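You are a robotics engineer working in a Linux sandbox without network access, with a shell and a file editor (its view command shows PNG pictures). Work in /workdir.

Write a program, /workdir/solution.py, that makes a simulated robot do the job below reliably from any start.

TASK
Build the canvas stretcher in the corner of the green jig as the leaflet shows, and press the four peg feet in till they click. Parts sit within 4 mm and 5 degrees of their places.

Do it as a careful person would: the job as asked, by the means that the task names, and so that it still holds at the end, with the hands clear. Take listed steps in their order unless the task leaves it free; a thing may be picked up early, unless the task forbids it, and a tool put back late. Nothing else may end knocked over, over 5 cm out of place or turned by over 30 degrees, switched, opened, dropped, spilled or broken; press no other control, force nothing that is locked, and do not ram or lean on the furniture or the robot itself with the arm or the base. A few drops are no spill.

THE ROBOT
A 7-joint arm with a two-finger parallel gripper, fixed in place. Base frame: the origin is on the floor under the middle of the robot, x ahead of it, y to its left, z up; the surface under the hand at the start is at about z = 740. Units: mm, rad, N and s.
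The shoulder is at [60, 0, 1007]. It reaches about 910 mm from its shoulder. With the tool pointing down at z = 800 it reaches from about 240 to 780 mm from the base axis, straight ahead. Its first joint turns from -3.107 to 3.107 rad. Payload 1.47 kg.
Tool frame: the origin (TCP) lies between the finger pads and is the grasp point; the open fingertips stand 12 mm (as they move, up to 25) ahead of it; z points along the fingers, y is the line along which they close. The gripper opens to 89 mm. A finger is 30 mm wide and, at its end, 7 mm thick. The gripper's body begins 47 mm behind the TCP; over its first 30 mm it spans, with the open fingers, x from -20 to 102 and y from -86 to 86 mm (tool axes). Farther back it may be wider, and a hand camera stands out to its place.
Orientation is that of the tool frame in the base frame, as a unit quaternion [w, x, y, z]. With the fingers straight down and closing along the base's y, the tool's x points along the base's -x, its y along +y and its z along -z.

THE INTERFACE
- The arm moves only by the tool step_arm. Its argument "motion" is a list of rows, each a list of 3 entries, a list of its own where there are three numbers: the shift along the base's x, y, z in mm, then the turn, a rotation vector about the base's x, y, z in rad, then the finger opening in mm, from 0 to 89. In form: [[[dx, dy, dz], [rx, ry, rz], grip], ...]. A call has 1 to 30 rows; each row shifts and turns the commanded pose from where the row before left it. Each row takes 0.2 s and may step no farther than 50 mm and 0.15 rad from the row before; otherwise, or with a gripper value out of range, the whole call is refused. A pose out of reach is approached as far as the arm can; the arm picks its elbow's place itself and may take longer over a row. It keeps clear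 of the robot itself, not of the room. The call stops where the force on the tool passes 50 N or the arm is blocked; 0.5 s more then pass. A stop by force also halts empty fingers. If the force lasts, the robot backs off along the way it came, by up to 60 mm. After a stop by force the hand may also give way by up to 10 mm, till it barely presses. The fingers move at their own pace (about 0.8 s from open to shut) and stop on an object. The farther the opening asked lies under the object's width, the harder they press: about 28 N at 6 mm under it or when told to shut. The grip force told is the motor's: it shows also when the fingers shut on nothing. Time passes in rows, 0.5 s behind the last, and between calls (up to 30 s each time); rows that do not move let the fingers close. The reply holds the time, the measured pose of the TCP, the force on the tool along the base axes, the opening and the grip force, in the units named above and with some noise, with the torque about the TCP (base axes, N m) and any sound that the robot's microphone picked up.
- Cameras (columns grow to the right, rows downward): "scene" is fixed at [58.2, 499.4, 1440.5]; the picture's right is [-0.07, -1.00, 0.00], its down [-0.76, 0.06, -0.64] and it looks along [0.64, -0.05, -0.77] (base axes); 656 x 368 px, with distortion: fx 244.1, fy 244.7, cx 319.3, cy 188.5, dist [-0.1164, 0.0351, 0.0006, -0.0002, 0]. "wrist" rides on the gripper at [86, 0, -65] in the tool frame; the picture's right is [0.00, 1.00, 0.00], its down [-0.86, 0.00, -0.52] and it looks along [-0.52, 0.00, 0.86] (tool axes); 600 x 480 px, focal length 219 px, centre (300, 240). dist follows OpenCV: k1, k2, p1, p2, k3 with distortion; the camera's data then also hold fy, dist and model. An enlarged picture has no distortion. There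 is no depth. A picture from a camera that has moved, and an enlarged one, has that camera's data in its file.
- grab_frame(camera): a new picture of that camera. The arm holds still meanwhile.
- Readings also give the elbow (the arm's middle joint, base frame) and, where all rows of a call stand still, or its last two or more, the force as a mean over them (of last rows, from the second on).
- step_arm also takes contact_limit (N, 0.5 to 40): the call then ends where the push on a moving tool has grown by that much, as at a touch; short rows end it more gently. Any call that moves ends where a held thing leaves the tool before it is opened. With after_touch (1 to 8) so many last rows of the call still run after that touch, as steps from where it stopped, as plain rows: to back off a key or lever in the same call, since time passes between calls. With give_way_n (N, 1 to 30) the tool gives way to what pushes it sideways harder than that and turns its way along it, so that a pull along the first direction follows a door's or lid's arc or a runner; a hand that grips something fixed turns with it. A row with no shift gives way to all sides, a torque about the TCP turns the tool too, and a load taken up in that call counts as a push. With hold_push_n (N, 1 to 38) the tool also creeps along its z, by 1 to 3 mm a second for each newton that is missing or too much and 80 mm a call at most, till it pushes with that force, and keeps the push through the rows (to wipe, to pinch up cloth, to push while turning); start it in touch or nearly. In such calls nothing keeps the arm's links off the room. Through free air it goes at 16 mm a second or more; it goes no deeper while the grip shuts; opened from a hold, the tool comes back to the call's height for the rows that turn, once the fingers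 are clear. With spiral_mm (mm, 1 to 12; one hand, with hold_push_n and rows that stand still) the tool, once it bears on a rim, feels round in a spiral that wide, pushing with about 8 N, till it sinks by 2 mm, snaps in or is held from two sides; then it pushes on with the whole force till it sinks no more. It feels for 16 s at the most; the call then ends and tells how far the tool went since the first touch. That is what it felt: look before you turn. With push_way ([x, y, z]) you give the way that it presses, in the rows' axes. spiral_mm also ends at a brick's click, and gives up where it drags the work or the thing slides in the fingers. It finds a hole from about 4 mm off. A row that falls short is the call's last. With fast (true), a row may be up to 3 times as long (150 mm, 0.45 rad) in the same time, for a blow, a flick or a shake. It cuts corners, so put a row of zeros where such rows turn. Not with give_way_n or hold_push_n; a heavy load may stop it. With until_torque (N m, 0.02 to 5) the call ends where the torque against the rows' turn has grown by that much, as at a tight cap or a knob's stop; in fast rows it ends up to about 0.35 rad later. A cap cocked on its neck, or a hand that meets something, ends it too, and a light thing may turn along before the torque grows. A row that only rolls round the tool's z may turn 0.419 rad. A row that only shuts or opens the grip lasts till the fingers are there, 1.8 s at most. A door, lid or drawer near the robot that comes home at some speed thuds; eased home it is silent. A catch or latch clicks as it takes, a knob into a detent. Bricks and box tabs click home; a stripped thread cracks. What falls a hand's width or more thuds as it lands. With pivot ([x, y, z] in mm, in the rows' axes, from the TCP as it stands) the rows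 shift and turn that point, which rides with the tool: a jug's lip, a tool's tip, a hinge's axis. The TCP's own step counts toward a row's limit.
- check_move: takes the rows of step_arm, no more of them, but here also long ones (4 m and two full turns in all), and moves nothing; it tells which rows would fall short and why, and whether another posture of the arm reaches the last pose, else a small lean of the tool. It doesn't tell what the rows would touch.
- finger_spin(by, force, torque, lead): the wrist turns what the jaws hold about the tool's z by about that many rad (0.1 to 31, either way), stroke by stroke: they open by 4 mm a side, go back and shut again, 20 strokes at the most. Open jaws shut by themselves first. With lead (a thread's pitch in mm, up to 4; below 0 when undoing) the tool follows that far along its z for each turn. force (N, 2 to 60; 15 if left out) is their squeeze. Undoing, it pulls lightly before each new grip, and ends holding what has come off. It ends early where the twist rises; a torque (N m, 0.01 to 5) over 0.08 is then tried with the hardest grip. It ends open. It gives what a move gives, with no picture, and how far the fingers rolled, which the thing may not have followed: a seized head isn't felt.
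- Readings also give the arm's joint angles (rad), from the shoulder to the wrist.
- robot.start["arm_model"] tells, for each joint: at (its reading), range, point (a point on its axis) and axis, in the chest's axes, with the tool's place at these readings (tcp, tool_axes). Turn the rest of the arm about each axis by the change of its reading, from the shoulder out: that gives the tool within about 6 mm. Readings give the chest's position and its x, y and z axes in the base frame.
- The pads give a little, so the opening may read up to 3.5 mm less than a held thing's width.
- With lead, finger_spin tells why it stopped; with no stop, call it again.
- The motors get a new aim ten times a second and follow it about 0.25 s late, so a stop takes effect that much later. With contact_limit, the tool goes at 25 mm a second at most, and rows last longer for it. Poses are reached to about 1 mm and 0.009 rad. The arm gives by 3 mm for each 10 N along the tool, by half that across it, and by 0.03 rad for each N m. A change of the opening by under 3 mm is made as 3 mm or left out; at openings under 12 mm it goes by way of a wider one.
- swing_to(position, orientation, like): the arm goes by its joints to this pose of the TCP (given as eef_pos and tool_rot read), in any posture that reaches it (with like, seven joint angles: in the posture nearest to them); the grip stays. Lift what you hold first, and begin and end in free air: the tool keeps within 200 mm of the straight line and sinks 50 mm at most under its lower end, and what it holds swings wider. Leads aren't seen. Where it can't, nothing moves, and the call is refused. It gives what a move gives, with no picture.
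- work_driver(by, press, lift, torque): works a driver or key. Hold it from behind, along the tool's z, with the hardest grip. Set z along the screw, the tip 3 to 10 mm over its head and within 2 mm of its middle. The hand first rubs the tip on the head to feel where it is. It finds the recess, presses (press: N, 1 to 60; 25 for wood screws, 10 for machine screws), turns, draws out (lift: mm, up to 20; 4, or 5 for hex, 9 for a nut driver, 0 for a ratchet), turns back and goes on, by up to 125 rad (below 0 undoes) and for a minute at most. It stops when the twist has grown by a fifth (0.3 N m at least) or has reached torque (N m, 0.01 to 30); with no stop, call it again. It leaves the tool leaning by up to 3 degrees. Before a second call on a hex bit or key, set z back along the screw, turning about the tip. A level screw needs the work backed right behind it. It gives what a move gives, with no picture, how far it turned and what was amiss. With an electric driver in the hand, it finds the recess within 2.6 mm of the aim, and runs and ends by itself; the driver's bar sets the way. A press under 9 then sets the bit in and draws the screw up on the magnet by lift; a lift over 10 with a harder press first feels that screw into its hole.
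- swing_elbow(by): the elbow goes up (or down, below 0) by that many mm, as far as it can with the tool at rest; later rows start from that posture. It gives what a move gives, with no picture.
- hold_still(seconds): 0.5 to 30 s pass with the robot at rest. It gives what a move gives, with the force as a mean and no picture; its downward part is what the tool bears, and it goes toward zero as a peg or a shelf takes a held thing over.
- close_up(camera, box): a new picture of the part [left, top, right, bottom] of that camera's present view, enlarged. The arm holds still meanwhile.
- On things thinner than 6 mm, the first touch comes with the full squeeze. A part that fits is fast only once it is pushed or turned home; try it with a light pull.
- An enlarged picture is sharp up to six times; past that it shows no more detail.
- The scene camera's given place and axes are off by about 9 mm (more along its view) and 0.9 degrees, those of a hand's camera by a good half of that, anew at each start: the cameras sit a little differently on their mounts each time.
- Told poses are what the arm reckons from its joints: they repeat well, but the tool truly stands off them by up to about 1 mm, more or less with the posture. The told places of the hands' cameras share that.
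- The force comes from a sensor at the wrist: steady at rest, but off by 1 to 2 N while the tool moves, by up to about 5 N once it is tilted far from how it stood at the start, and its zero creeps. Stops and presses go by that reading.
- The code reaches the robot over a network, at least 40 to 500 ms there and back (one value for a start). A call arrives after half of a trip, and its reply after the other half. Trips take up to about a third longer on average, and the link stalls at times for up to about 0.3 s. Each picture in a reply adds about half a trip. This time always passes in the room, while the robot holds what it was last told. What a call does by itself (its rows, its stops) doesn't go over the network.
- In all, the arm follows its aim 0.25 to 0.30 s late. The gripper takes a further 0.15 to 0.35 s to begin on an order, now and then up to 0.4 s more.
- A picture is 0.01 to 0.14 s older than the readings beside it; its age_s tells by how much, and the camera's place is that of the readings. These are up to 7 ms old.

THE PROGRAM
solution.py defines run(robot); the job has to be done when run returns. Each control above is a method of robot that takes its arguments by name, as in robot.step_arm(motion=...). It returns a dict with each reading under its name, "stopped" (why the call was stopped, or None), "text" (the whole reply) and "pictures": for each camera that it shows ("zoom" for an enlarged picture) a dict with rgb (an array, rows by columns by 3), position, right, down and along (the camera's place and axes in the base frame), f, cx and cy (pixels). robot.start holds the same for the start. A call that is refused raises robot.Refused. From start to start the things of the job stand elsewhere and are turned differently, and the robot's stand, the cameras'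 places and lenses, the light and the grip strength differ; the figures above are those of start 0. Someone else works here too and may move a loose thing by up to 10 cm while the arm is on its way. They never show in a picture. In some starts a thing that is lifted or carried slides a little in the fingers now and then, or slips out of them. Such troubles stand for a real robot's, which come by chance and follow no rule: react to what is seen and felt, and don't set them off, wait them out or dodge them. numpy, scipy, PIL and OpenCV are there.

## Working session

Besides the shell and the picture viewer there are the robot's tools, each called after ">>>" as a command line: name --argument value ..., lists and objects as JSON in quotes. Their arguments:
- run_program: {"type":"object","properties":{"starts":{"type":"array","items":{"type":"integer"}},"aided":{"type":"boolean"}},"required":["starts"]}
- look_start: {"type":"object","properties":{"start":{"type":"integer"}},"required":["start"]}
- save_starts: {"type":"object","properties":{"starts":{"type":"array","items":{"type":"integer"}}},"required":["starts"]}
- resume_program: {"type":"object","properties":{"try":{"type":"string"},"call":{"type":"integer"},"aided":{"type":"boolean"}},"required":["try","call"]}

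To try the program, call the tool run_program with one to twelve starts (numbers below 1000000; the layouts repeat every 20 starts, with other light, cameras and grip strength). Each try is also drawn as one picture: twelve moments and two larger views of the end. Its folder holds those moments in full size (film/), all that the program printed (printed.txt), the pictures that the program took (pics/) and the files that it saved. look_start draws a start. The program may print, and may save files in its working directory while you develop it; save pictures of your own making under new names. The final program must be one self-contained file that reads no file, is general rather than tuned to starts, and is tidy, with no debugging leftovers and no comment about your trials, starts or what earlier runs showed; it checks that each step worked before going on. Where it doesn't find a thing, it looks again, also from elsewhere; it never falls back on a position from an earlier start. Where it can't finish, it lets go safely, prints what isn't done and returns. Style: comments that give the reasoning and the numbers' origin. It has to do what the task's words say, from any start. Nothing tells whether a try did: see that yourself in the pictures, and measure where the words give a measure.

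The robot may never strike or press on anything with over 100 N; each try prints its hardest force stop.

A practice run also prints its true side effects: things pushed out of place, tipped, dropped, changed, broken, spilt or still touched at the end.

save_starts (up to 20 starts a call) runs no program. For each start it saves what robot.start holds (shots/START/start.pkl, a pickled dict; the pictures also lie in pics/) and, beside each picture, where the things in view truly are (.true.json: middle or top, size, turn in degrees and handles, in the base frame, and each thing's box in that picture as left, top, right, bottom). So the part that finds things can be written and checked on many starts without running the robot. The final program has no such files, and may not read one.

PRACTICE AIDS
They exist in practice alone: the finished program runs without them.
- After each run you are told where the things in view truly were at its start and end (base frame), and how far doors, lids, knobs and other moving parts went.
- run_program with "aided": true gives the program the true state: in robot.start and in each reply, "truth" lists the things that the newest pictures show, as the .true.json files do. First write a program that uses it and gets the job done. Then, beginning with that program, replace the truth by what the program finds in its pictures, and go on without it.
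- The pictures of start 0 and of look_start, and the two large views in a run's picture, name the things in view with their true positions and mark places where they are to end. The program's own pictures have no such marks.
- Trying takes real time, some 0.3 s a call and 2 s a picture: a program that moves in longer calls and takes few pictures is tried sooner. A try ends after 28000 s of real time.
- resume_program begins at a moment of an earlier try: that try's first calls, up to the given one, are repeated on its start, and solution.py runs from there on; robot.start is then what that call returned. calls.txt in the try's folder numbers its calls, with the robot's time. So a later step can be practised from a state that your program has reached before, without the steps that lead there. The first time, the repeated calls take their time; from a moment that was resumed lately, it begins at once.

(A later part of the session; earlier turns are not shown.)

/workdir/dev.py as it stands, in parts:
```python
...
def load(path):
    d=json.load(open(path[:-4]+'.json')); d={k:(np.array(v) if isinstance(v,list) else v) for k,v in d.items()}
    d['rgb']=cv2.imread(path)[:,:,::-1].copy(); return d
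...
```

```bash
cd /workdir && sed -e '1d' tmp/dev_resume.py | cut -c1-220; ls runs; cat runs/018*/printed.txt | tail -40; cat runs/018*/log.txt | tail -50 | cut -c1-200
```

```text
def run(robot):
    robot = LogRobot(robot)
    b = restore(robot, BLOB)
    try:
        arm = b.arm
        hole = b.holes()[0]; peg = b.held[0]
        arm.shift(25 * Z)
        nom = b.held[1]; p = arm.aim @ nom
        R = rot(turn_between(np.eye(3), along_axis([0,0,0], X).R) * 0 + unit(np.cross(p.x, -Z)) * np.arccos(-p.x[2])) @ arm.aim.R
        arm.move(Pose(hole + 62 * Z - R @ nom.p, R))
        at = b.aim_peg(hole)
        arm.arrive(at.moved(4 * Z), -Z)
        b.checkpoint()
        f0 = np.array(arm.reply["wrist_force"])
        def extra(): return {a: v for a, v in arm.reply.items() if a not in ("text", "time", "eef_pos", "tool_rot", "wrist_force", "wrist_torque", "width", "grip_force", "joint angles", "elbow", "chest position", "chest 
        for k in range(16):
            arm.shift(-1.1 * Z); f = np.array(arm.reply["wrist_force"]) - f0
            print((arm.pose.p - at.p).round(1), f.round(1), arm.width, extra() or "")
            if f[2] > 9: break
        b.shoot(corners(peg.boxes(arm.pose @ b.held[1])))
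        b.let_go(36)
        b.loose.remove(peg); peg.pose = along_axis(hole + 18 * Z, -Z); b.built.append(peg)
        b.look(hole + 90 * Z - 140 * b.jig.y, corners(peg.boxes()))
        b.checkpoint()
        arm.grip(0)
        over = Pose(hole + (50 + tip(0)) * Z, aimed(bearing(-b.jig.y)))
        b.built.remove(peg); b.travel(over); b.built.append(peg)
        arm.shift(-30 * Z, step=1, touch=2.5); f0 = np.array(arm.reply["wrist_force"]); print("touch", (arm.pose.p[2] - tip(0) - hole[2]).round(1))
        for k in range(24):
            arm.shift(-1.1 * Z); f = np.array(arm.reply["wrist_force"]) - f0
            print((arm.pose.p[2] - tip(0) - hole[2]).round(1), f.round(1), extra() or "", end="; ")
            if f[2] > 40: break
        arm.shift(50 * Z); arm.grip(60)
        b.look(hole + 90 * Z - 140 * b.jig.y, corners(peg.boxes()))
    finally:
        dump(robot)
002_start1
003_start8
004_start8
005_start14
006_start14
007_start14
008_start0
008_start5
009_start0
009_start1
009_start2
009_start3
009_start4
009_start5
009_start6
009_start7
009_start8
009_start9
010_start10
010_start11
010_start12
010_start13
010_start14
010_start15
010_start16
010_start17
010_start18
010_start19
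011_start0
012_start0
013_start0
014_start0
015_start0
016_start0
017_start0
018_start0
in hand 1.0 [ 0.64  0.05 21.82] [-0.928 -0.019  0.373] hole 1.0 [ 0.58 -0.28  0.  ]
checkpoint 379
[-0.1 -0.7  1.8] [-0.4 -0.2  0.2] 18.7 
[ 0.  -0.4  1.1] [ 0.  -0.1  0.4] 18.7 
[-0.1 -0.6 -0.1] [-0.1  0.   0. ] 18.7 
[ 0.  -0.5 -1.1] [-0.2 -0.1  0. ] 18.7 
[ 0.1 -0.3 -2. ] [-0.1 -0.2  0.2] 18.7 
[ 0.  -0.3 -3.6] [-0.2  0.   0.1] 18.7 
[ 0.  -0.4 -3.9] [-0.2 -0.1  0.1] 18.7 
[-0.1 -0.3 -5.1] [-0.1 -0.1  0.1] 18.7 
[ 0.1 -0.4 -7.3] [-0.1  0.2 -0.3] 18.7 
[ 0.1 -0.3 -7.8] [-0.4 -0.5  0.8] 18.7 
[ 0.1 -0.3 -7.9] [-0.7 -0.6  2.6] 18.7 
[ 0.  -0.3 -8. ] [-0.9 -1.6  4.4] 18.7 
[ 0.2 -0.1 -8. ] [-1.1 -1.6  5.7] 18.7 
[ 0.4  0.2 -8.1] [-1.5 -2.   7.3] 18.7 
[ 0.3  0.3 -8.3] [-2.5 -3.4  9.2] 18.7 
checkpoint 402
touch 27.8
27.7 [-0.1 -0.1  1.1] ; 27.7 [ 0.5 -0.5  2.8] ; 27.6 [-0.7 -1.   4.4] ; 27.6 [ 0.1 -0.4  5.1] ; 27.6 [-0.3 -1.3  6.5] ; 27.4 [-1.1 -3.1  8.4] ; 27.4 [-1.  -2.6  9.4] ; 27.4 [-1.5 -3.2 10.9] ; 27.3 [-2.2 -4.3 13.5] ; 27.3 [-2.8 -5.  15.2] ; 27.3 [-3.1 -5.7 17. ] ; 27.3 [-3.5 -6.3 18.5] ; 27.2 [-3.6 -5.7 19.3] ; 27.2 [-3.9 -6.1 20.6] ; 27.2 [-3.9 -6.3 21.9] ; 26.3 [-5.4 -8.7 23.4] {'heard': 'snap'}; 26.3 [-5.8 -9.6 24.7] ; 26.3 [ -6.1 -10.3  26.2] ; 26.2 [ -6.5 -10.8  27.6] ; 26.2 [ -7.4 -12.1  30.6] ; 26.2 [ -7.9 -13.1  32.2] ; 26.2 [ -8.3 -13.7  33.6] ; 26.2 [ -8.9 -14.4  35.3] ; 26.2 [ -8.8 -13.6  35.9] ; 386 599s step_arm n1 d[ 0.   0.  -1.1] w0.00 g0  -> [395.0, 523.9, 806.4] F [-1.3, 2.0, 0.8] w 18.7 q   
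387 600s step_arm n1 d[ 0.   0.  -1.1] w0.00 g0  -> [394.9, 524.0, 805.2] F [-1.2, 2.0, 0.8] w 18.7 q   
388 601s step_arm n1 d[ 0.   0.  -1.1] w0.00 g0  -> [395.1, 523.9, 803.0] F [-1.2, 2.3, 0.4] w 18.7 q   
389 602s step_arm n1 d[ 0.   0.  -1.1] w0.00 g0  -> [395.1, 524.0, 802.5] F [-1.5, 1.6, 1.5] w 18.7 q   
390 603s step_arm n1 d[ 0.   0.  -1.1] w0.00 g0  -> [395.1, 524.0, 802.4] F [-1.8, 1.5, 3.3] w 18.7 q   
391 604s step_arm n1 d[ 0.   0.  -1.1] w0.00 g0  -> [395.0, 524.0, 802.3] F [-2.0, 0.5, 5.1] w 18.7 q   
392 604s step_arm n1 d[ 0.   0.  -1.1] w0.00 g0  -> [395.2, 524.2, 802.3] F [-2.2, 0.5, 6.4] w 18.7 q   
393 605s step_arm n1 d[ 0.   0.  -1.1] w0.00 g0  -> [395.4, 524.5, 802.2] F [-2.6, 0.1, 8.0] w 18.7 q   
394 606s step_arm n1 d[ 0.   0.  -1.1] w0.00 g0  -> [395.3, 524.6, 802.0] F [-3.6, -1.3, 9.9] w 18.7 q   
395 close_up {'camera': 'wrist', 'box': [244, 251, 344, 331]}
396 608s step_arm n1 d[0. 0. 0.] w0.00 g36  -> [395.0, 524.5, 802.0] F [-1.2, 1.9, 0.8] w 35.7 q   
397 610s step_arm n3 d[ 0.  0. 45.] w0.00 g36  -> [395.0, 524.1, 841.8] F [-1.0, 1.8, 0.8] w 35.7 q   
398 611s step_arm n2 d[ 0.   0.  47.5] w0.00 g36  -> [395.3, 523.6, 889.6] F [-1.2, 1.8, 1.0] w 35.7 q   
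399 617s swing_to  -> [414.2, 418.4, 890.6] F [-0.5, 0.4, 0.5] w 35.7 q [ 0.9  0.2  0.   2.  -0.3  0.8 -2. ]  
400 618s step_arm n2 d[  0.7  -0.4 -62.9] w0.00 g36  -> [415.9, 417.4, 828.0] F [-0.4, 0.0, 0.3] w 35.7 q   
401 close_up {'camera': 'wrist', 'box': [446, 221, 552, 306]}
402 620s hold_still {'seconds': 0.5} -> [415.0, 417.7, 827.3] F [-0.1, 0.3, 0.4] w 35.7 q   
403 621s step_arm n1 d[0. 0. 0.] w0.00 g0  -> [415.0, 417.7, 827.3] F [-0.4, 0.4, 0.5] w 0.0 q   
404 622s step_arm n1 d[ 0.   0.  22.5] w0.00 g0  -> [415.3, 417.7, 849.1] F [-0.3, 0.4, 0.3] w 0.0 q   
405 626s swing_to  -> [414.1, 519.0, 852.4] F [-0.3, -0.1, 0.2] w 0.0 q [ 1.   0.6  0.   1.5 -0.   1.   0.2]  
406 631s step_arm n30 d[  0.   0. -30.] w0.00 g0 {'contact_limit': 2.5} -> [414.8, 519.1, 830.6] F [-0.1, 0.1, 0.8] w 0.0 q  {'stopped in row 26': "the force on the tool changed by as much as was aske
407 632s step_arm n1 d[ 0.   0.  -1.1] w0.00 g0  -> [414.9, 519.3, 830.5] F [-0.2, 0.0, 1.9] w 0.0 q   
408 633s step_arm n1 d[ 0.   0.  -1.1] w0.00 g0  -> [414.7, 519.4, 830.5] F [0.4, -0.4, 3.6] w 0.0 q   
409 634s step_arm n1 d[ 0.   0.  -1.1] w0.00 g0  -> [414.9, 519.6, 830.4] F [-0.8, -0.9, 5.2] w 0.0 q   
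410 635s step_arm n1 d[ 0.   0.  -1.1] w0.00 g0  -> [414.8, 519.5, 830.4] F [0.0, -0.3, 5.9] w 0.0 q   
411 636s step_arm n1 d[ 0.   0.  -1.1] w0.00 g0  -> [415.0, 519.5, 830.4] F [-0.4, -1.2, 7.3] w 0.0 q   
412 637s step_arm n1 d[ 0.   0.  -1.1] w0.00 g0  -> [414.7, 519.8, 830.2] F [-1.2, -3.0, 9.2] w 0.0 q   
413 638s step_arm n1 d[ 0.   0.  -1.1] w0.00 g0  -> [414.7, 519.7, 830.2] F [-1.1, -2.5, 10.2] w 0.0 q   
414 639s step_arm n1 d[ 0.   0.  -1.1] w0.00 g0  -> [414.7, 519.8, 830.2] F [-1.6, -3.1, 11.7] w 0.0 q   
415 640s step_arm n1 d[ 0.   0.  -1.1] w0.00 g0  -> [414.7, 520.0, 830.1] F [-2.3, -4.2, 14.3] w 0.0 q   
416 640s step_arm n1 d[ 0.   0.  -1.1] w0.00 g0  -> [414.7, 520.1, 830.1] F [-2.9, -4.9, 16.0] w 0.0 q   
417 641s step_arm n1 d[ 0.   0.  -1.1] w0.00 g0  -> [414.8, 520.2, 830.1] F [-3.2, -5.6, 17.8] w 0.0 q   
418 642s step_arm n1 d[ 0.   0.  -1.1] w0.00 g0  -> [415.0, 520.6, 830.1] F [-3.6, -6.2, 19.3] w 0.0 q   
419 643s step_arm n1 d[ 0.   0.  -1.1] w0.00 g0  -> [415.2, 520.8, 830.0] F [-3.7, -5.6, 20.1] w 0.0 q   
420 644s step_arm n1 d[ 0.   0.  -1.1] w0.00 g0  -> [415.3, 520.8, 830.0] F [-4.0, -6.0, 21.4] w 0.0 q   
421 645s step_arm n1 d[ 0.   0.  -1.1] w0.00 g0  -> [415.9, 521.0, 830.0] F [-4.0, -6.2, 22.7] w 0.0 q   
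422 646s step_arm n1 d[ 0.   0.  -1.1] w0.00 g0  -> [415.0, 520.2, 829.1] F [-5.5, -8.6, 24.2] w 0.0 q  {'heard': 'snap'} 
423 647s step_arm n1 d[ 0.   0.  -1.1] w0.00 g0  -> [415.0, 520.3, 829.1] F [-5.9, -9.5, 25.5] w 0.0 q   
424 648s step_arm n1 d[ 0.   0.  -1.1] w0.00 g0  -> [415.0, 520.3, 829.1] F [-6.2, -10.2, 27.0] w 0.0 q   
425 649s step_arm n1 d[ 0.   0.  -1.1] w0.00 g0  -> [415.1, 520.4, 829.0] F [-6.6, -10.7, 28.4] w 0.0 q   
426 650s step_arm n1 d[ 0.   0.  -1.1] w0.00 g0  -> [415.1, 520.4, 829.0] F [-7.5, -12.0, 31.4] w 0.0 q   
427 650s step_arm n1 d[ 0.   0.  -1.1] w0.00 g0  -> [415.1, 520.5, 829.0] F [-8.0, -13.0, 33.0] w 0.0 q   
428 652s step_arm n1 d[ 0.   0.  -1.1] w0.00 g0  -> [415.2, 520.5, 829.0] F [-8.4, -13.6, 34.4] w 0.0 q   
429 652s step_arm n1 d[ 0.   0.  -1.1] w0.00 g0  -> [415.2, 520.6, 829.0] F [-9.0, -14.3, 36.1] w 0.0 q   
430 653s step_arm n1 d[ 0.   0.  -1.1] w0.00 g0  -> [415.2, 520.5, 829.0] F [-8.9, -13.5, 36.7] w 0.0 q   
431 655s step_arm n2 d[ 0.  0. 50.] w0.00 g0  -> [414.2, 519.5, 854.5] F [-0.2, 0.1, 0.4] w 0.0 q   
432 656s step_arm n1 d[0. 0. 0.] w0.00 g60  -> [414.0, 519.5, 854.3] F [-0.2, 0.1, 0.1] w 59.5 q   
433 660s swing_to  -> [414.9, 417.8, 850.4] F [-0.7, 0.3, 0.2] w 59.5 q [ 0.9  0.3  0.1  2.  -0.4  0.7 -1.9]  
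434 661s step_arm n1 d[ -0.    0.2 -22.7] w0.00 g60  -> [415.4, 418.7, 828.5] F [0.0, 0.5, 0.6] w 59.5 q   
435 close_up {'camera': 'wrist', 'box': [443, 222, 547, 306]}
```

```bash
cd /workdir && cat off.py; ls shots/0 shots/0/pics; python3 -c "
import json;d=json.load(open('shots/0/pics/000_scene.true.json'));print(json.dumps(d)[:3000])"
```

```text
import pickle, glob, json, sys, os
import numpy as np, cv2
src=''.join(open(f).read() for f in sorted(glob.glob('/workdir/parts/[1-9]_*.py')))
open('/workdir/tmp/_lib.py','w').write(src)
sys.path.insert(0,'/workdir/tmp')
from _lib import *
def load_run(d, final_mount=True):
    raw=pickle.load(open(d+'/shots.pkl','rb')); out=[]
    for r in raw:
        pic=dict(r['pic']); pic['rgb']=cv2.imdecode(np.frombuffer(r['png'],np.uint8),1)
        s=Shot(pic, (raw[-1]['mount'] if final_mount else r['mount'])*([1,1,1,100,100,100] if int(d.split('/')[-1][:3])<=10 else 1), r['hand']); s.n=r['n']; s.tool=Pose(*r['tool']); s.width=r['width']; s.jig=None if r['jig'] is None else Pose(*r['jig']); out.append(s)
    return out
def survey(i):
    return load_run(glob.glob('/workdir/runs/0[01][09]_start%d'%i)[0])
def truth(i):
    T=[]
    for f in glob.glob('/workdir/shots/%d/pics/*.true.json'%(i%20)):
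        for t in json.load(open(f))['things']:
            if not any(t['name']==u['name'] and t['centre']==u['centre'] for u in T): T.append(t)
    return T
def u8(a): return np.clip(a,0,255).astype(np.uint8)
def save(name, rgb): cv2.imwrite('/workdir/tmp/'+name, u8(rgb)[...,::-1])
def grid(ims, cols, name='a.png', sc=1.0):
    ims=[cv2.resize(u8(i),None,fx=sc,fy=sc,interpolation=cv2.INTER_AREA) if sc!=1 else u8(i) for i in ims]
    h=max(i.shape[0] for i in ims)+2;w=max(i.shape[1] for i in ims)+2
    M=np.zeros(((len(ims)+cols-1)//cols*h,cols*w,3),np.uint8)
    for k,i in enumerate(ims): M[k//cols*h:k//cols*h+i.shape[0],k%cols*w:k%cols*w+i.shape[1]]=i if i.ndim==3 else i[...,None]
    save(name,M)
def draw_pts(im, px, col=(255,0,255), r=1):
    for p in px:
        if np.abs(p).max()<5000: cv2.circle(im,(int(round(p[0]*8)),int(round(p[1]*8))),int(r*8),col,-1,cv2.LINE_AA,3)
def draw_boxes(im, shot, bx, col=(255,0,255)):
    for b in bx:
        px=shot.project(corners(b[None]))
        for i in range(8):
            for k in (1,2,4):
                if not i&k: cv2.line(im,tuple(int(v*8) for v in px[i].clip(-3000,3000)),tuple(int(v*8) for v in px[i|k].clip(-3000,3000)),col,1,cv2.LINE_AA,3)
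def label(im,t): cv2.putText(im,str(t),(4,14),0,.5,(255,0,255),1); return im
def parts_of(i):
    S=survey(i); k=[j for j,s in enumerate(S) if s.jig is not None][0]
    g=colour_gains(S[k-1:k+4],S[-1].jig)
    for s in S: s.rgb=(s.rgb*g).astype(np.float32)
    return S[k-1:k+4], S[k+4:k+8], S[k+8:], S[-1].jig
def show_fit(s, bar, others=None, k=3, reach=1.2, maxw=620, maxh=480):
    others=joined([]) if others is None else others
    m=Matches(s,bar.edges,bar.pose,reach,joined([bar.boxes()[:1],others]))
    px=s.project(corners(bar.boxes())); lo=np.floor(px.min(0)-8).clip(0,[590,470]).astype(int); hi=np.ceil(px.max(0)+8).clip(10,[600,480]).astype(int)
    k=min(maxw/(hi-lo)[0],maxh/(hi-lo)[1])
    im=cv2.resize(u8(s.rgb)[lo[1]:hi[1],lo[0]:hi[0]],None,fx=k,fy=k,interpolation=cv2.INTER_CUBIC)
    good=(np.abs(m.misses(bar.pose))<0.8+0.9/m.scale)&(m.contrast>0.045)
    f=lambda p:(p-lo+.5)*k-.5
    draw_pts(im,f(s.project(bar.pose(m.edges.points))),(0,0,255),1); draw_pts(im,f(m.pixels[good]),(0,255,0),1); draw_pts(im,f(m.pixels[~good]),(255,0,0),1)
    return im
def run_of(d):
    dd=glob.glob('/workdir/runs/%s*'%d)[0]; S=load_run(dd)
    if S[0].jig is None:
        g=colour_gains(S[2:6],S[12].jig)
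    else: g=np.ones(3)
    for s in S: s.rgb=(s.rgb*g).astype(np.float32)
    return {s.n:s for s in S}
def show_edges(s, edges, pose, reach=0.5, k=1.0):
    m=Matches(s,edges,pose,reach,joined([])); im=u8(s.rgb**.7*255**.3).copy()
    draw_pts(im,s.project(pose(m.edges.points)),(0,0,255),1.2); draw_pts(im,m.pixels[m.contrast>.045],(0,255,0),1.2); draw_pts(im,m.pixels[m.contrast<=.045],(255,255,0),1.2)
    return im
shots/0:
pics
start.pkl

shots/0/pics:
000_scene.json
000_scene.png
000_scene.true.json
000_wrist.json
000_wrist.png
000_wrist.true.json
{"time_s": 0.0, "things": [{"name": "long bar", "centre": [172.0, 597.0, 755.0], "size": [254.0, 34.0, 18.0], "yaw": -131.0, "tilt": 0, "foot_top_z": [746.0, 764.0], "box": [238, 291, 320, 369]}, {"name": "long bar", "centre": [271.0, 517.0, 755.0], "size": [254.0, 34.0, 18.0], "yaw": -131.0, "tilt": 0, "foot_top_z": [746.0, 764.0], "box": [269, 257, 349, 323]}, {"name": "cross brace", "centre": [207.0, 541.0, 755.0], "size": [157.0, 24.0, 18.0], "yaw": -131.0, "tilt": 0, "foot_top_z": [746.0, 764.0], "box": [274, 291, 326, 335]}, {"name": "short bar", "centre": [582.0, 209.0, 755.0], "size": [203.0, 34.0, 18.0], "yaw": -135.0, "tilt": 0, "foot_top_z": [746.0, 764.0], "box": [364, 178, 416, 213]}, {"name": "short bar", "centre": [553.0, 92.0, 755.0], "size": [203.0, 34.0, 18.0], "yaw": -128.0, "tilt": 0, "foot_top_z": [746.0, 764.0], "box": [395, 184, 451, 215]}, {"name": "peg foot", "centre": [559.0, -9.0, 749.0], "size": [19.0, 19.0, 38.0], "yaw": 0.0, "tilt": 91, "foot_top_z": [739.0, 759.0], "box": [443, 191, 451, 201]}, {"name": "peg foot", "centre": [654.0, 60.0, 755.0], "size": [19.0, 19.0, 38.0], "yaw": 54.0, "tilt": 91, "foot_top_z": [745.0, 765.0], "box": [417, 173, 427, 180]}, {"name": "peg foot", "centre": [716.0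, 296.0, 749.0], "size": [19.0, 19.0, 38.0], "yaw": -76.0, "tilt": 91, "foot_top_z": [739.0, 759.0], "box": [355, 167, 364, 172]}, {"name": "peg foot", "centre": [771.0, 242.0, 749.0], "size": [19.0, 19.0, 38.0], "yaw": -43.0, "tilt": 91, "foot_top_z": [739.0, 759.0], "box": [367, 155, 374, 162]}, {"name": "corner jig", "centre": [421.0, 364.0, 754.0], "size": [300.0, 280.0, 28.0], "yaw": -45.0, "tilt": 0, "foot_top_z": [740.0, 768.0], "box": [289, 185, 415, 305]}, {"name": "short bar board", "centre": [626.0, 159.0, 749.0], "size": [190.0, 240.0, 19.0], "yaw": -45.0, "tilt": 0, "foot_top_z": [740.0, 759.0], "box": [359, 158, 437, 221]}]}
```

View /workdir/runs/015_start0/film.png

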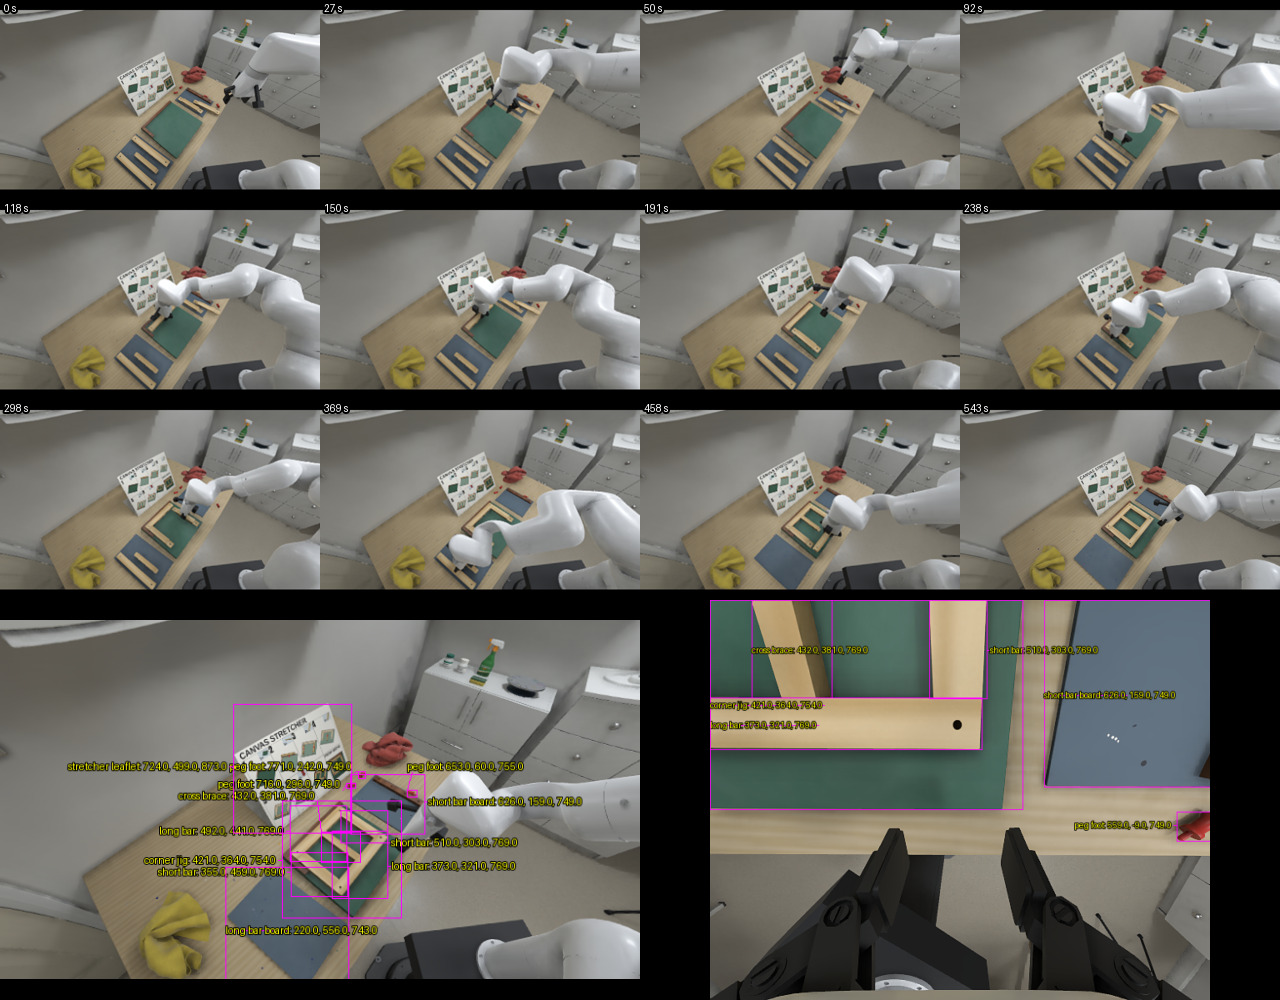

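```bash
cd /workdir && cat runs/015*/printed.txt | cut -c1-200; grep DBG runs/015*/log.txt | cut -c1-100 | head -50; ls tmp/*.py
```

```text
   bias 0.8 -0.44 marks [1.0, 0.99] jig [420.4 364.4] -45.08
short bar off [[0.87, -45.54], [1.06, -45.54]]
   bias 1.32 -0.04 marks [1.0, 0.68] jig [420.2 364.5] -45.07
short bar off [[-0.11, -0.32], [-1.57, -0.32]]
   bias 1.08 -0.03 marks [1.0, 0.68] jig [420.4 364.6] -45.11
short bar off [[-0.05, -0.24], [0.15, -0.24]]
checkpoint 163
   bias 0.97 0.11 marks [1.0, 0.68, 1.0] jig [420.3 364.4] -45.09
short bar off [[0.8, -45.29], [0.82, -45.29]]
   bias 0.92 0.23 marks [1.0, 0.69, 0.69] jig [420.2 364.3] -45.1
short bar off [[0.52, 0.25], [0.91, 0.25]]
checkpoint 218
   bias 0.85 -0.07 marks [1.0, 0.68, 0.69, 1.0] jig [420.2 364.5] -45.09
cross brace off [[0.62, -21.65], [0.74, -21.65]]
   bias 0.83 -0.07 marks [1.0, 0.69, 0.69, 0.69] jig [420.2 364.1] -45.1
cross brace off [[0.11, 0.39], [-0.07, 0.39]]
checkpoint 274
long bar off [[-1.62, -43.81], [-1.62, -42.71]]
   bias 0.21 -0.09 marks [1.0, 0.68, 0.69, 0.69, 1.0] jig [420.4 364.4] -45.1
long bar off [[-0.27, -35.99], [-0.27, -35.84]]
   bias 0.13 -0.12 marks [1.0, 0.0, 0.0, 0.0, 1.0] jig [420.4 364.5] -45.06
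long bar off [[0.27, 0.94], [0.27, 0.88]]
checkpoint 333
long bar [ -3.84 104.75   9.  ] -179.98
short bar [-113.75   19.89    9.  ] -89.98
short bar [106.91  20.18   9.  ] -90.01
cross brace [-3.51 19.99  9.  ] -89.84
long bar [ -3.5  -64.34   9.  ] 0.01
checkpoint 346
   DBG taken [-0.27 -0.19 -0.54] [-8.9 -0.6 -6.8]
   DBG end [-0.27 -0.2  -0.74] [-8.9 -0.6 -6.8]
   DBG taken [-0.18 -0.14 -0.24] [ 0.8  1.8 -1.5]
   DBG lead [-0.12 -0.11 -0.24] [ 0.8  1.8 -1.5]
   DBG trued [-0.19 -0.92  0.36] [-6.  -4.  -1.5]
   DBG end [ 0.25  0.63 -0.04] [-6.  -4.  -1.5]
   DBG taken [-0.02  0.72  0.26] [-2.2  5.2 -2.3]
   DBG end [0.12 0.38 0.16] [-2.2  5.2  0.3]
   DBG taken [-0.34 -0.21 -0.24] [ 2.2 -5.2  2. ]
   DBG end [-0.34 -0.22 -0.44] [ 2.2 -5.2  2. ]
   DBG taken [ 0.04 -0.02 -0.24] [-2.9  3.4 -4.3]
   DBG lead [-0.11  0.23 -0.34] [-2.9  3.4 -4.3]
   DBG trued [ 0.17 -0.52  0.26] [ 1.1 -2.6  2.7]
   DBG end [0.24 1.08 0.36] [-0.8 -1.8  4.6]
   DBG taken [-0.51  0.5  -0.17] [-2.9  3.4 -0.6]
   DBG end [-0.51  0.5  -0.37] [-2.9  3.4 -0.6]
   DBG taken [-0.01  0.3   0.03] [ 0.   0.  -1.8]
   DBG lead [-0.36 -0.37 -0.47] [ 0.   0.  -1.8]
   DBG trued [0.05 0.02 0.83] [ 0.   0.  -1.8]
   DBG end [-0.18  1.    0.13] [ 0.   0.  -1.8]
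   DBG taken [0.1  0.2  0.16] [ 1.1  2.6 -1.3]
   DBG lead [0.03 0.17 0.26] [ 1.1  2.6 -1.3]
   DBG trued [-0.12  0.83  0.26] [ 1.1  2.6 -1.3]
   DBG end [ -0.4  -35.81   0.26] [ 1.1  2.6 -1.3]
   DBG taken [ 0.33  0.04 -0.54] [-6.8  5.9 -1.9]
   DBG lead [-0.31  0.08 -0.84] [-6.8  5.9 -1.9]
   DBG trued [0.04 0.26 0.66] [4.8 4.1 7. ]
   DBG end [ 0.98  0.87 -0.14] [ 2.2  5.2 -0.1]
tmp/_lib.py
tmp/dev_resume.py
tmp/m1.py
tmp/t1.py
tmp/t10.py
tmp/t11.py
tmp/t12.py
tmp/t13.py
tmp/t2.py
tmp/t3.py
tmp/t4.py
tmp/t5.py
tmp/t6.py
tmp/t7.py
tmp/t8.py
tmp/t9.py
tmp/v.py
```

```bash
cd /workdir && cat tmp/t9.py | head -30; cat parts/dev_collect.py; cat py
```

```text
from off import *
ims=[]
for i in (5,1):
    _,S,L,jig=parts_of(i); table=jig@Pose([0,0,-20])
    def q(s,span,z):
        t=tints(Plan(s,table.moved(z*Z),span,2).rgb).reshape(-1,3); return np.percentile(t,[10,50,90],axis=0).T.round(2).tolist()
    print(i,'board',q(S[1],(315,335,-100,100),6))
    t=tints(S[3].rgb); m=t[...,1]<-0.45; print('  towel',np.percentile(t[m],[10,50,90],axis=0).T.round(2).tolist())
    p=Plan(L[0],table,(-480,480,140,420),2); t=tints(p.rgb)
    ims+=[p.rgb,255*(is_white(t)&p.seen)]
grid(ims,2)
def run(robot):
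    robot = LogRobot(robot)
    try:
        b = Bench(robot)
        s = b.find_jig(); print('rough', b.jig.p.round(1), round(bearing(b.jig.x)/DEG,2))
        b.calibrate(s); print('jig', b.jig.p.round(2), round(bearing(b.jig.x)/DEG,2), b.mount.round(4), robot.start['chest position'])
        b.fixtures['l']=boxes(b.jig@Pose([0,150,-20],rot(-27*DEG*X)),[(-320,320,0,100,0,300)])
        for side in (1, -1):
            area = b.jig([(side*x, y, 0) for x in (150, 540) for y in (-200, 200)])
            for x,y in ((250,60),(400,-70)):
                b.look(b.jig([side*x, y, 320]), area)
        b.go_to_view(b.jig([0,-60,330]), b.jig([(x,y,z) for x in (-320,320) for y,z in ((140,-20),(250,-20))]))
        b.shoot()
    finally:
        dump(robot)
#!/bin/bash
cd /workdir; PYTHONPATH=/workdir:$PYTHONPATH exec python3 "$@"
```

```bash
cd /workdir && grep -n -E "close_up|grab_frame" runs/015*/log.txt | head -30 | cut -c1-80; cat tmp/v.py
```

```text
2:97 close_up {'camera': 'wrist', 'box': [255, 34, 548, 268]}
4:99 close_up {'camera': 'wrist', 'box': [0, 27, 319, 283]}
6:102 close_up {'camera': 'wrist', 'box': [142, 129, 443, 369]}
12:109 close_up {'camera': 'wrist', 'box': [112, 140, 467, 424]}
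19:117 close_up {'camera': 'wrist', 'box': [141, 21, 451, 269]}
33:131 close_up {'camera': 'wrist', 'box': [141, 20, 453, 269]}
52:148 close_up {'camera': 'wrist', 'box': [140, 20, 452, 270]}
66:162 close_up {'camera': 'wrist', 'box': [143, 21, 453, 270]}
69:165 close_up {'camera': 'wrist', 'box': [263, 12, 600, 282]}
71:167 close_up {'camera': 'wrist', 'box': [40, 35, 337, 272]}
74:170 close_up {'camera': 'wrist', 'box': [105, 49, 481, 349]}
81:178 close_up {'camera': 'wrist', 'box': [39, 9, 534, 405]}
88:186 close_up {'camera': 'wrist', 'box': [143, 21, 452, 268]}
102:200 close_up {'camera': 'wrist', 'box': [140, 24, 449, 271]}
121:217 close_up {'camera': 'wrist', 'box': [141, 24, 449, 270]}
124:220 close_up {'camera': 'wrist', 'box': [0, 11, 319, 267]}
126:223 close_up {'camera': 'wrist', 'box': [285, 18, 600, 270]}
129:227 close_up {'camera': 'wrist', 'box': [154, 106, 435, 331]}
135:234 close_up {'camera': 'wrist', 'box': [117, 113, 461, 389]}
142:242 close_up {'camera': 'wrist', 'box': [141, 25, 449, 271]}
156:256 close_up {'camera': 'wrist', 'box': [143, 22, 453, 269]}
175:273 close_up {'camera': 'wrist', 'box': [139, 23, 449, 270]}
178:276 close_up {'camera': 'wrist', 'box': [40, 4, 362, 262]}
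180:278 close_up {'camera': 'wrist', 'box': [203, 30, 526, 289]}
184:282 close_up {'camera': 'wrist', 'box': [53, 0, 525, 377]}
190:289 grab_frame {'camera': 'wrist'}
198:297 close_up {'camera': 'wrist', 'box': [142, 23, 450, 270]}
220:315 close_up {'camera': 'wrist', 'box': [143, 25, 450, 271]}
241:332 close_up {'camera': 'wrist', 'box': [141, 23, 450, 269]}
244:336 close_up {'camera': 'wrist', 'box': [208, 75, 381, 213]}
from off import *
d=sys.argv[1]; S=load_run(glob.glob('/workdir/runs/%s*'%d)[0]); ns=[int(a) for a in sys.argv[3:]]
print([s.n for s in S])
by={s.n:s for s in S}
ims=[label(u8((by[n] if n>=0 else S[n]).rgb).copy(),n) for n in ns]
if ims: grid(ims,int(sys.argv[2]),sc=1.0 if len(ims)<=4 else 0.7)
```

```bash
cd /workdir && ./py tmp/v.py 015 2 109 234 332 336 >/dev/null
```

```text
(no output)
```

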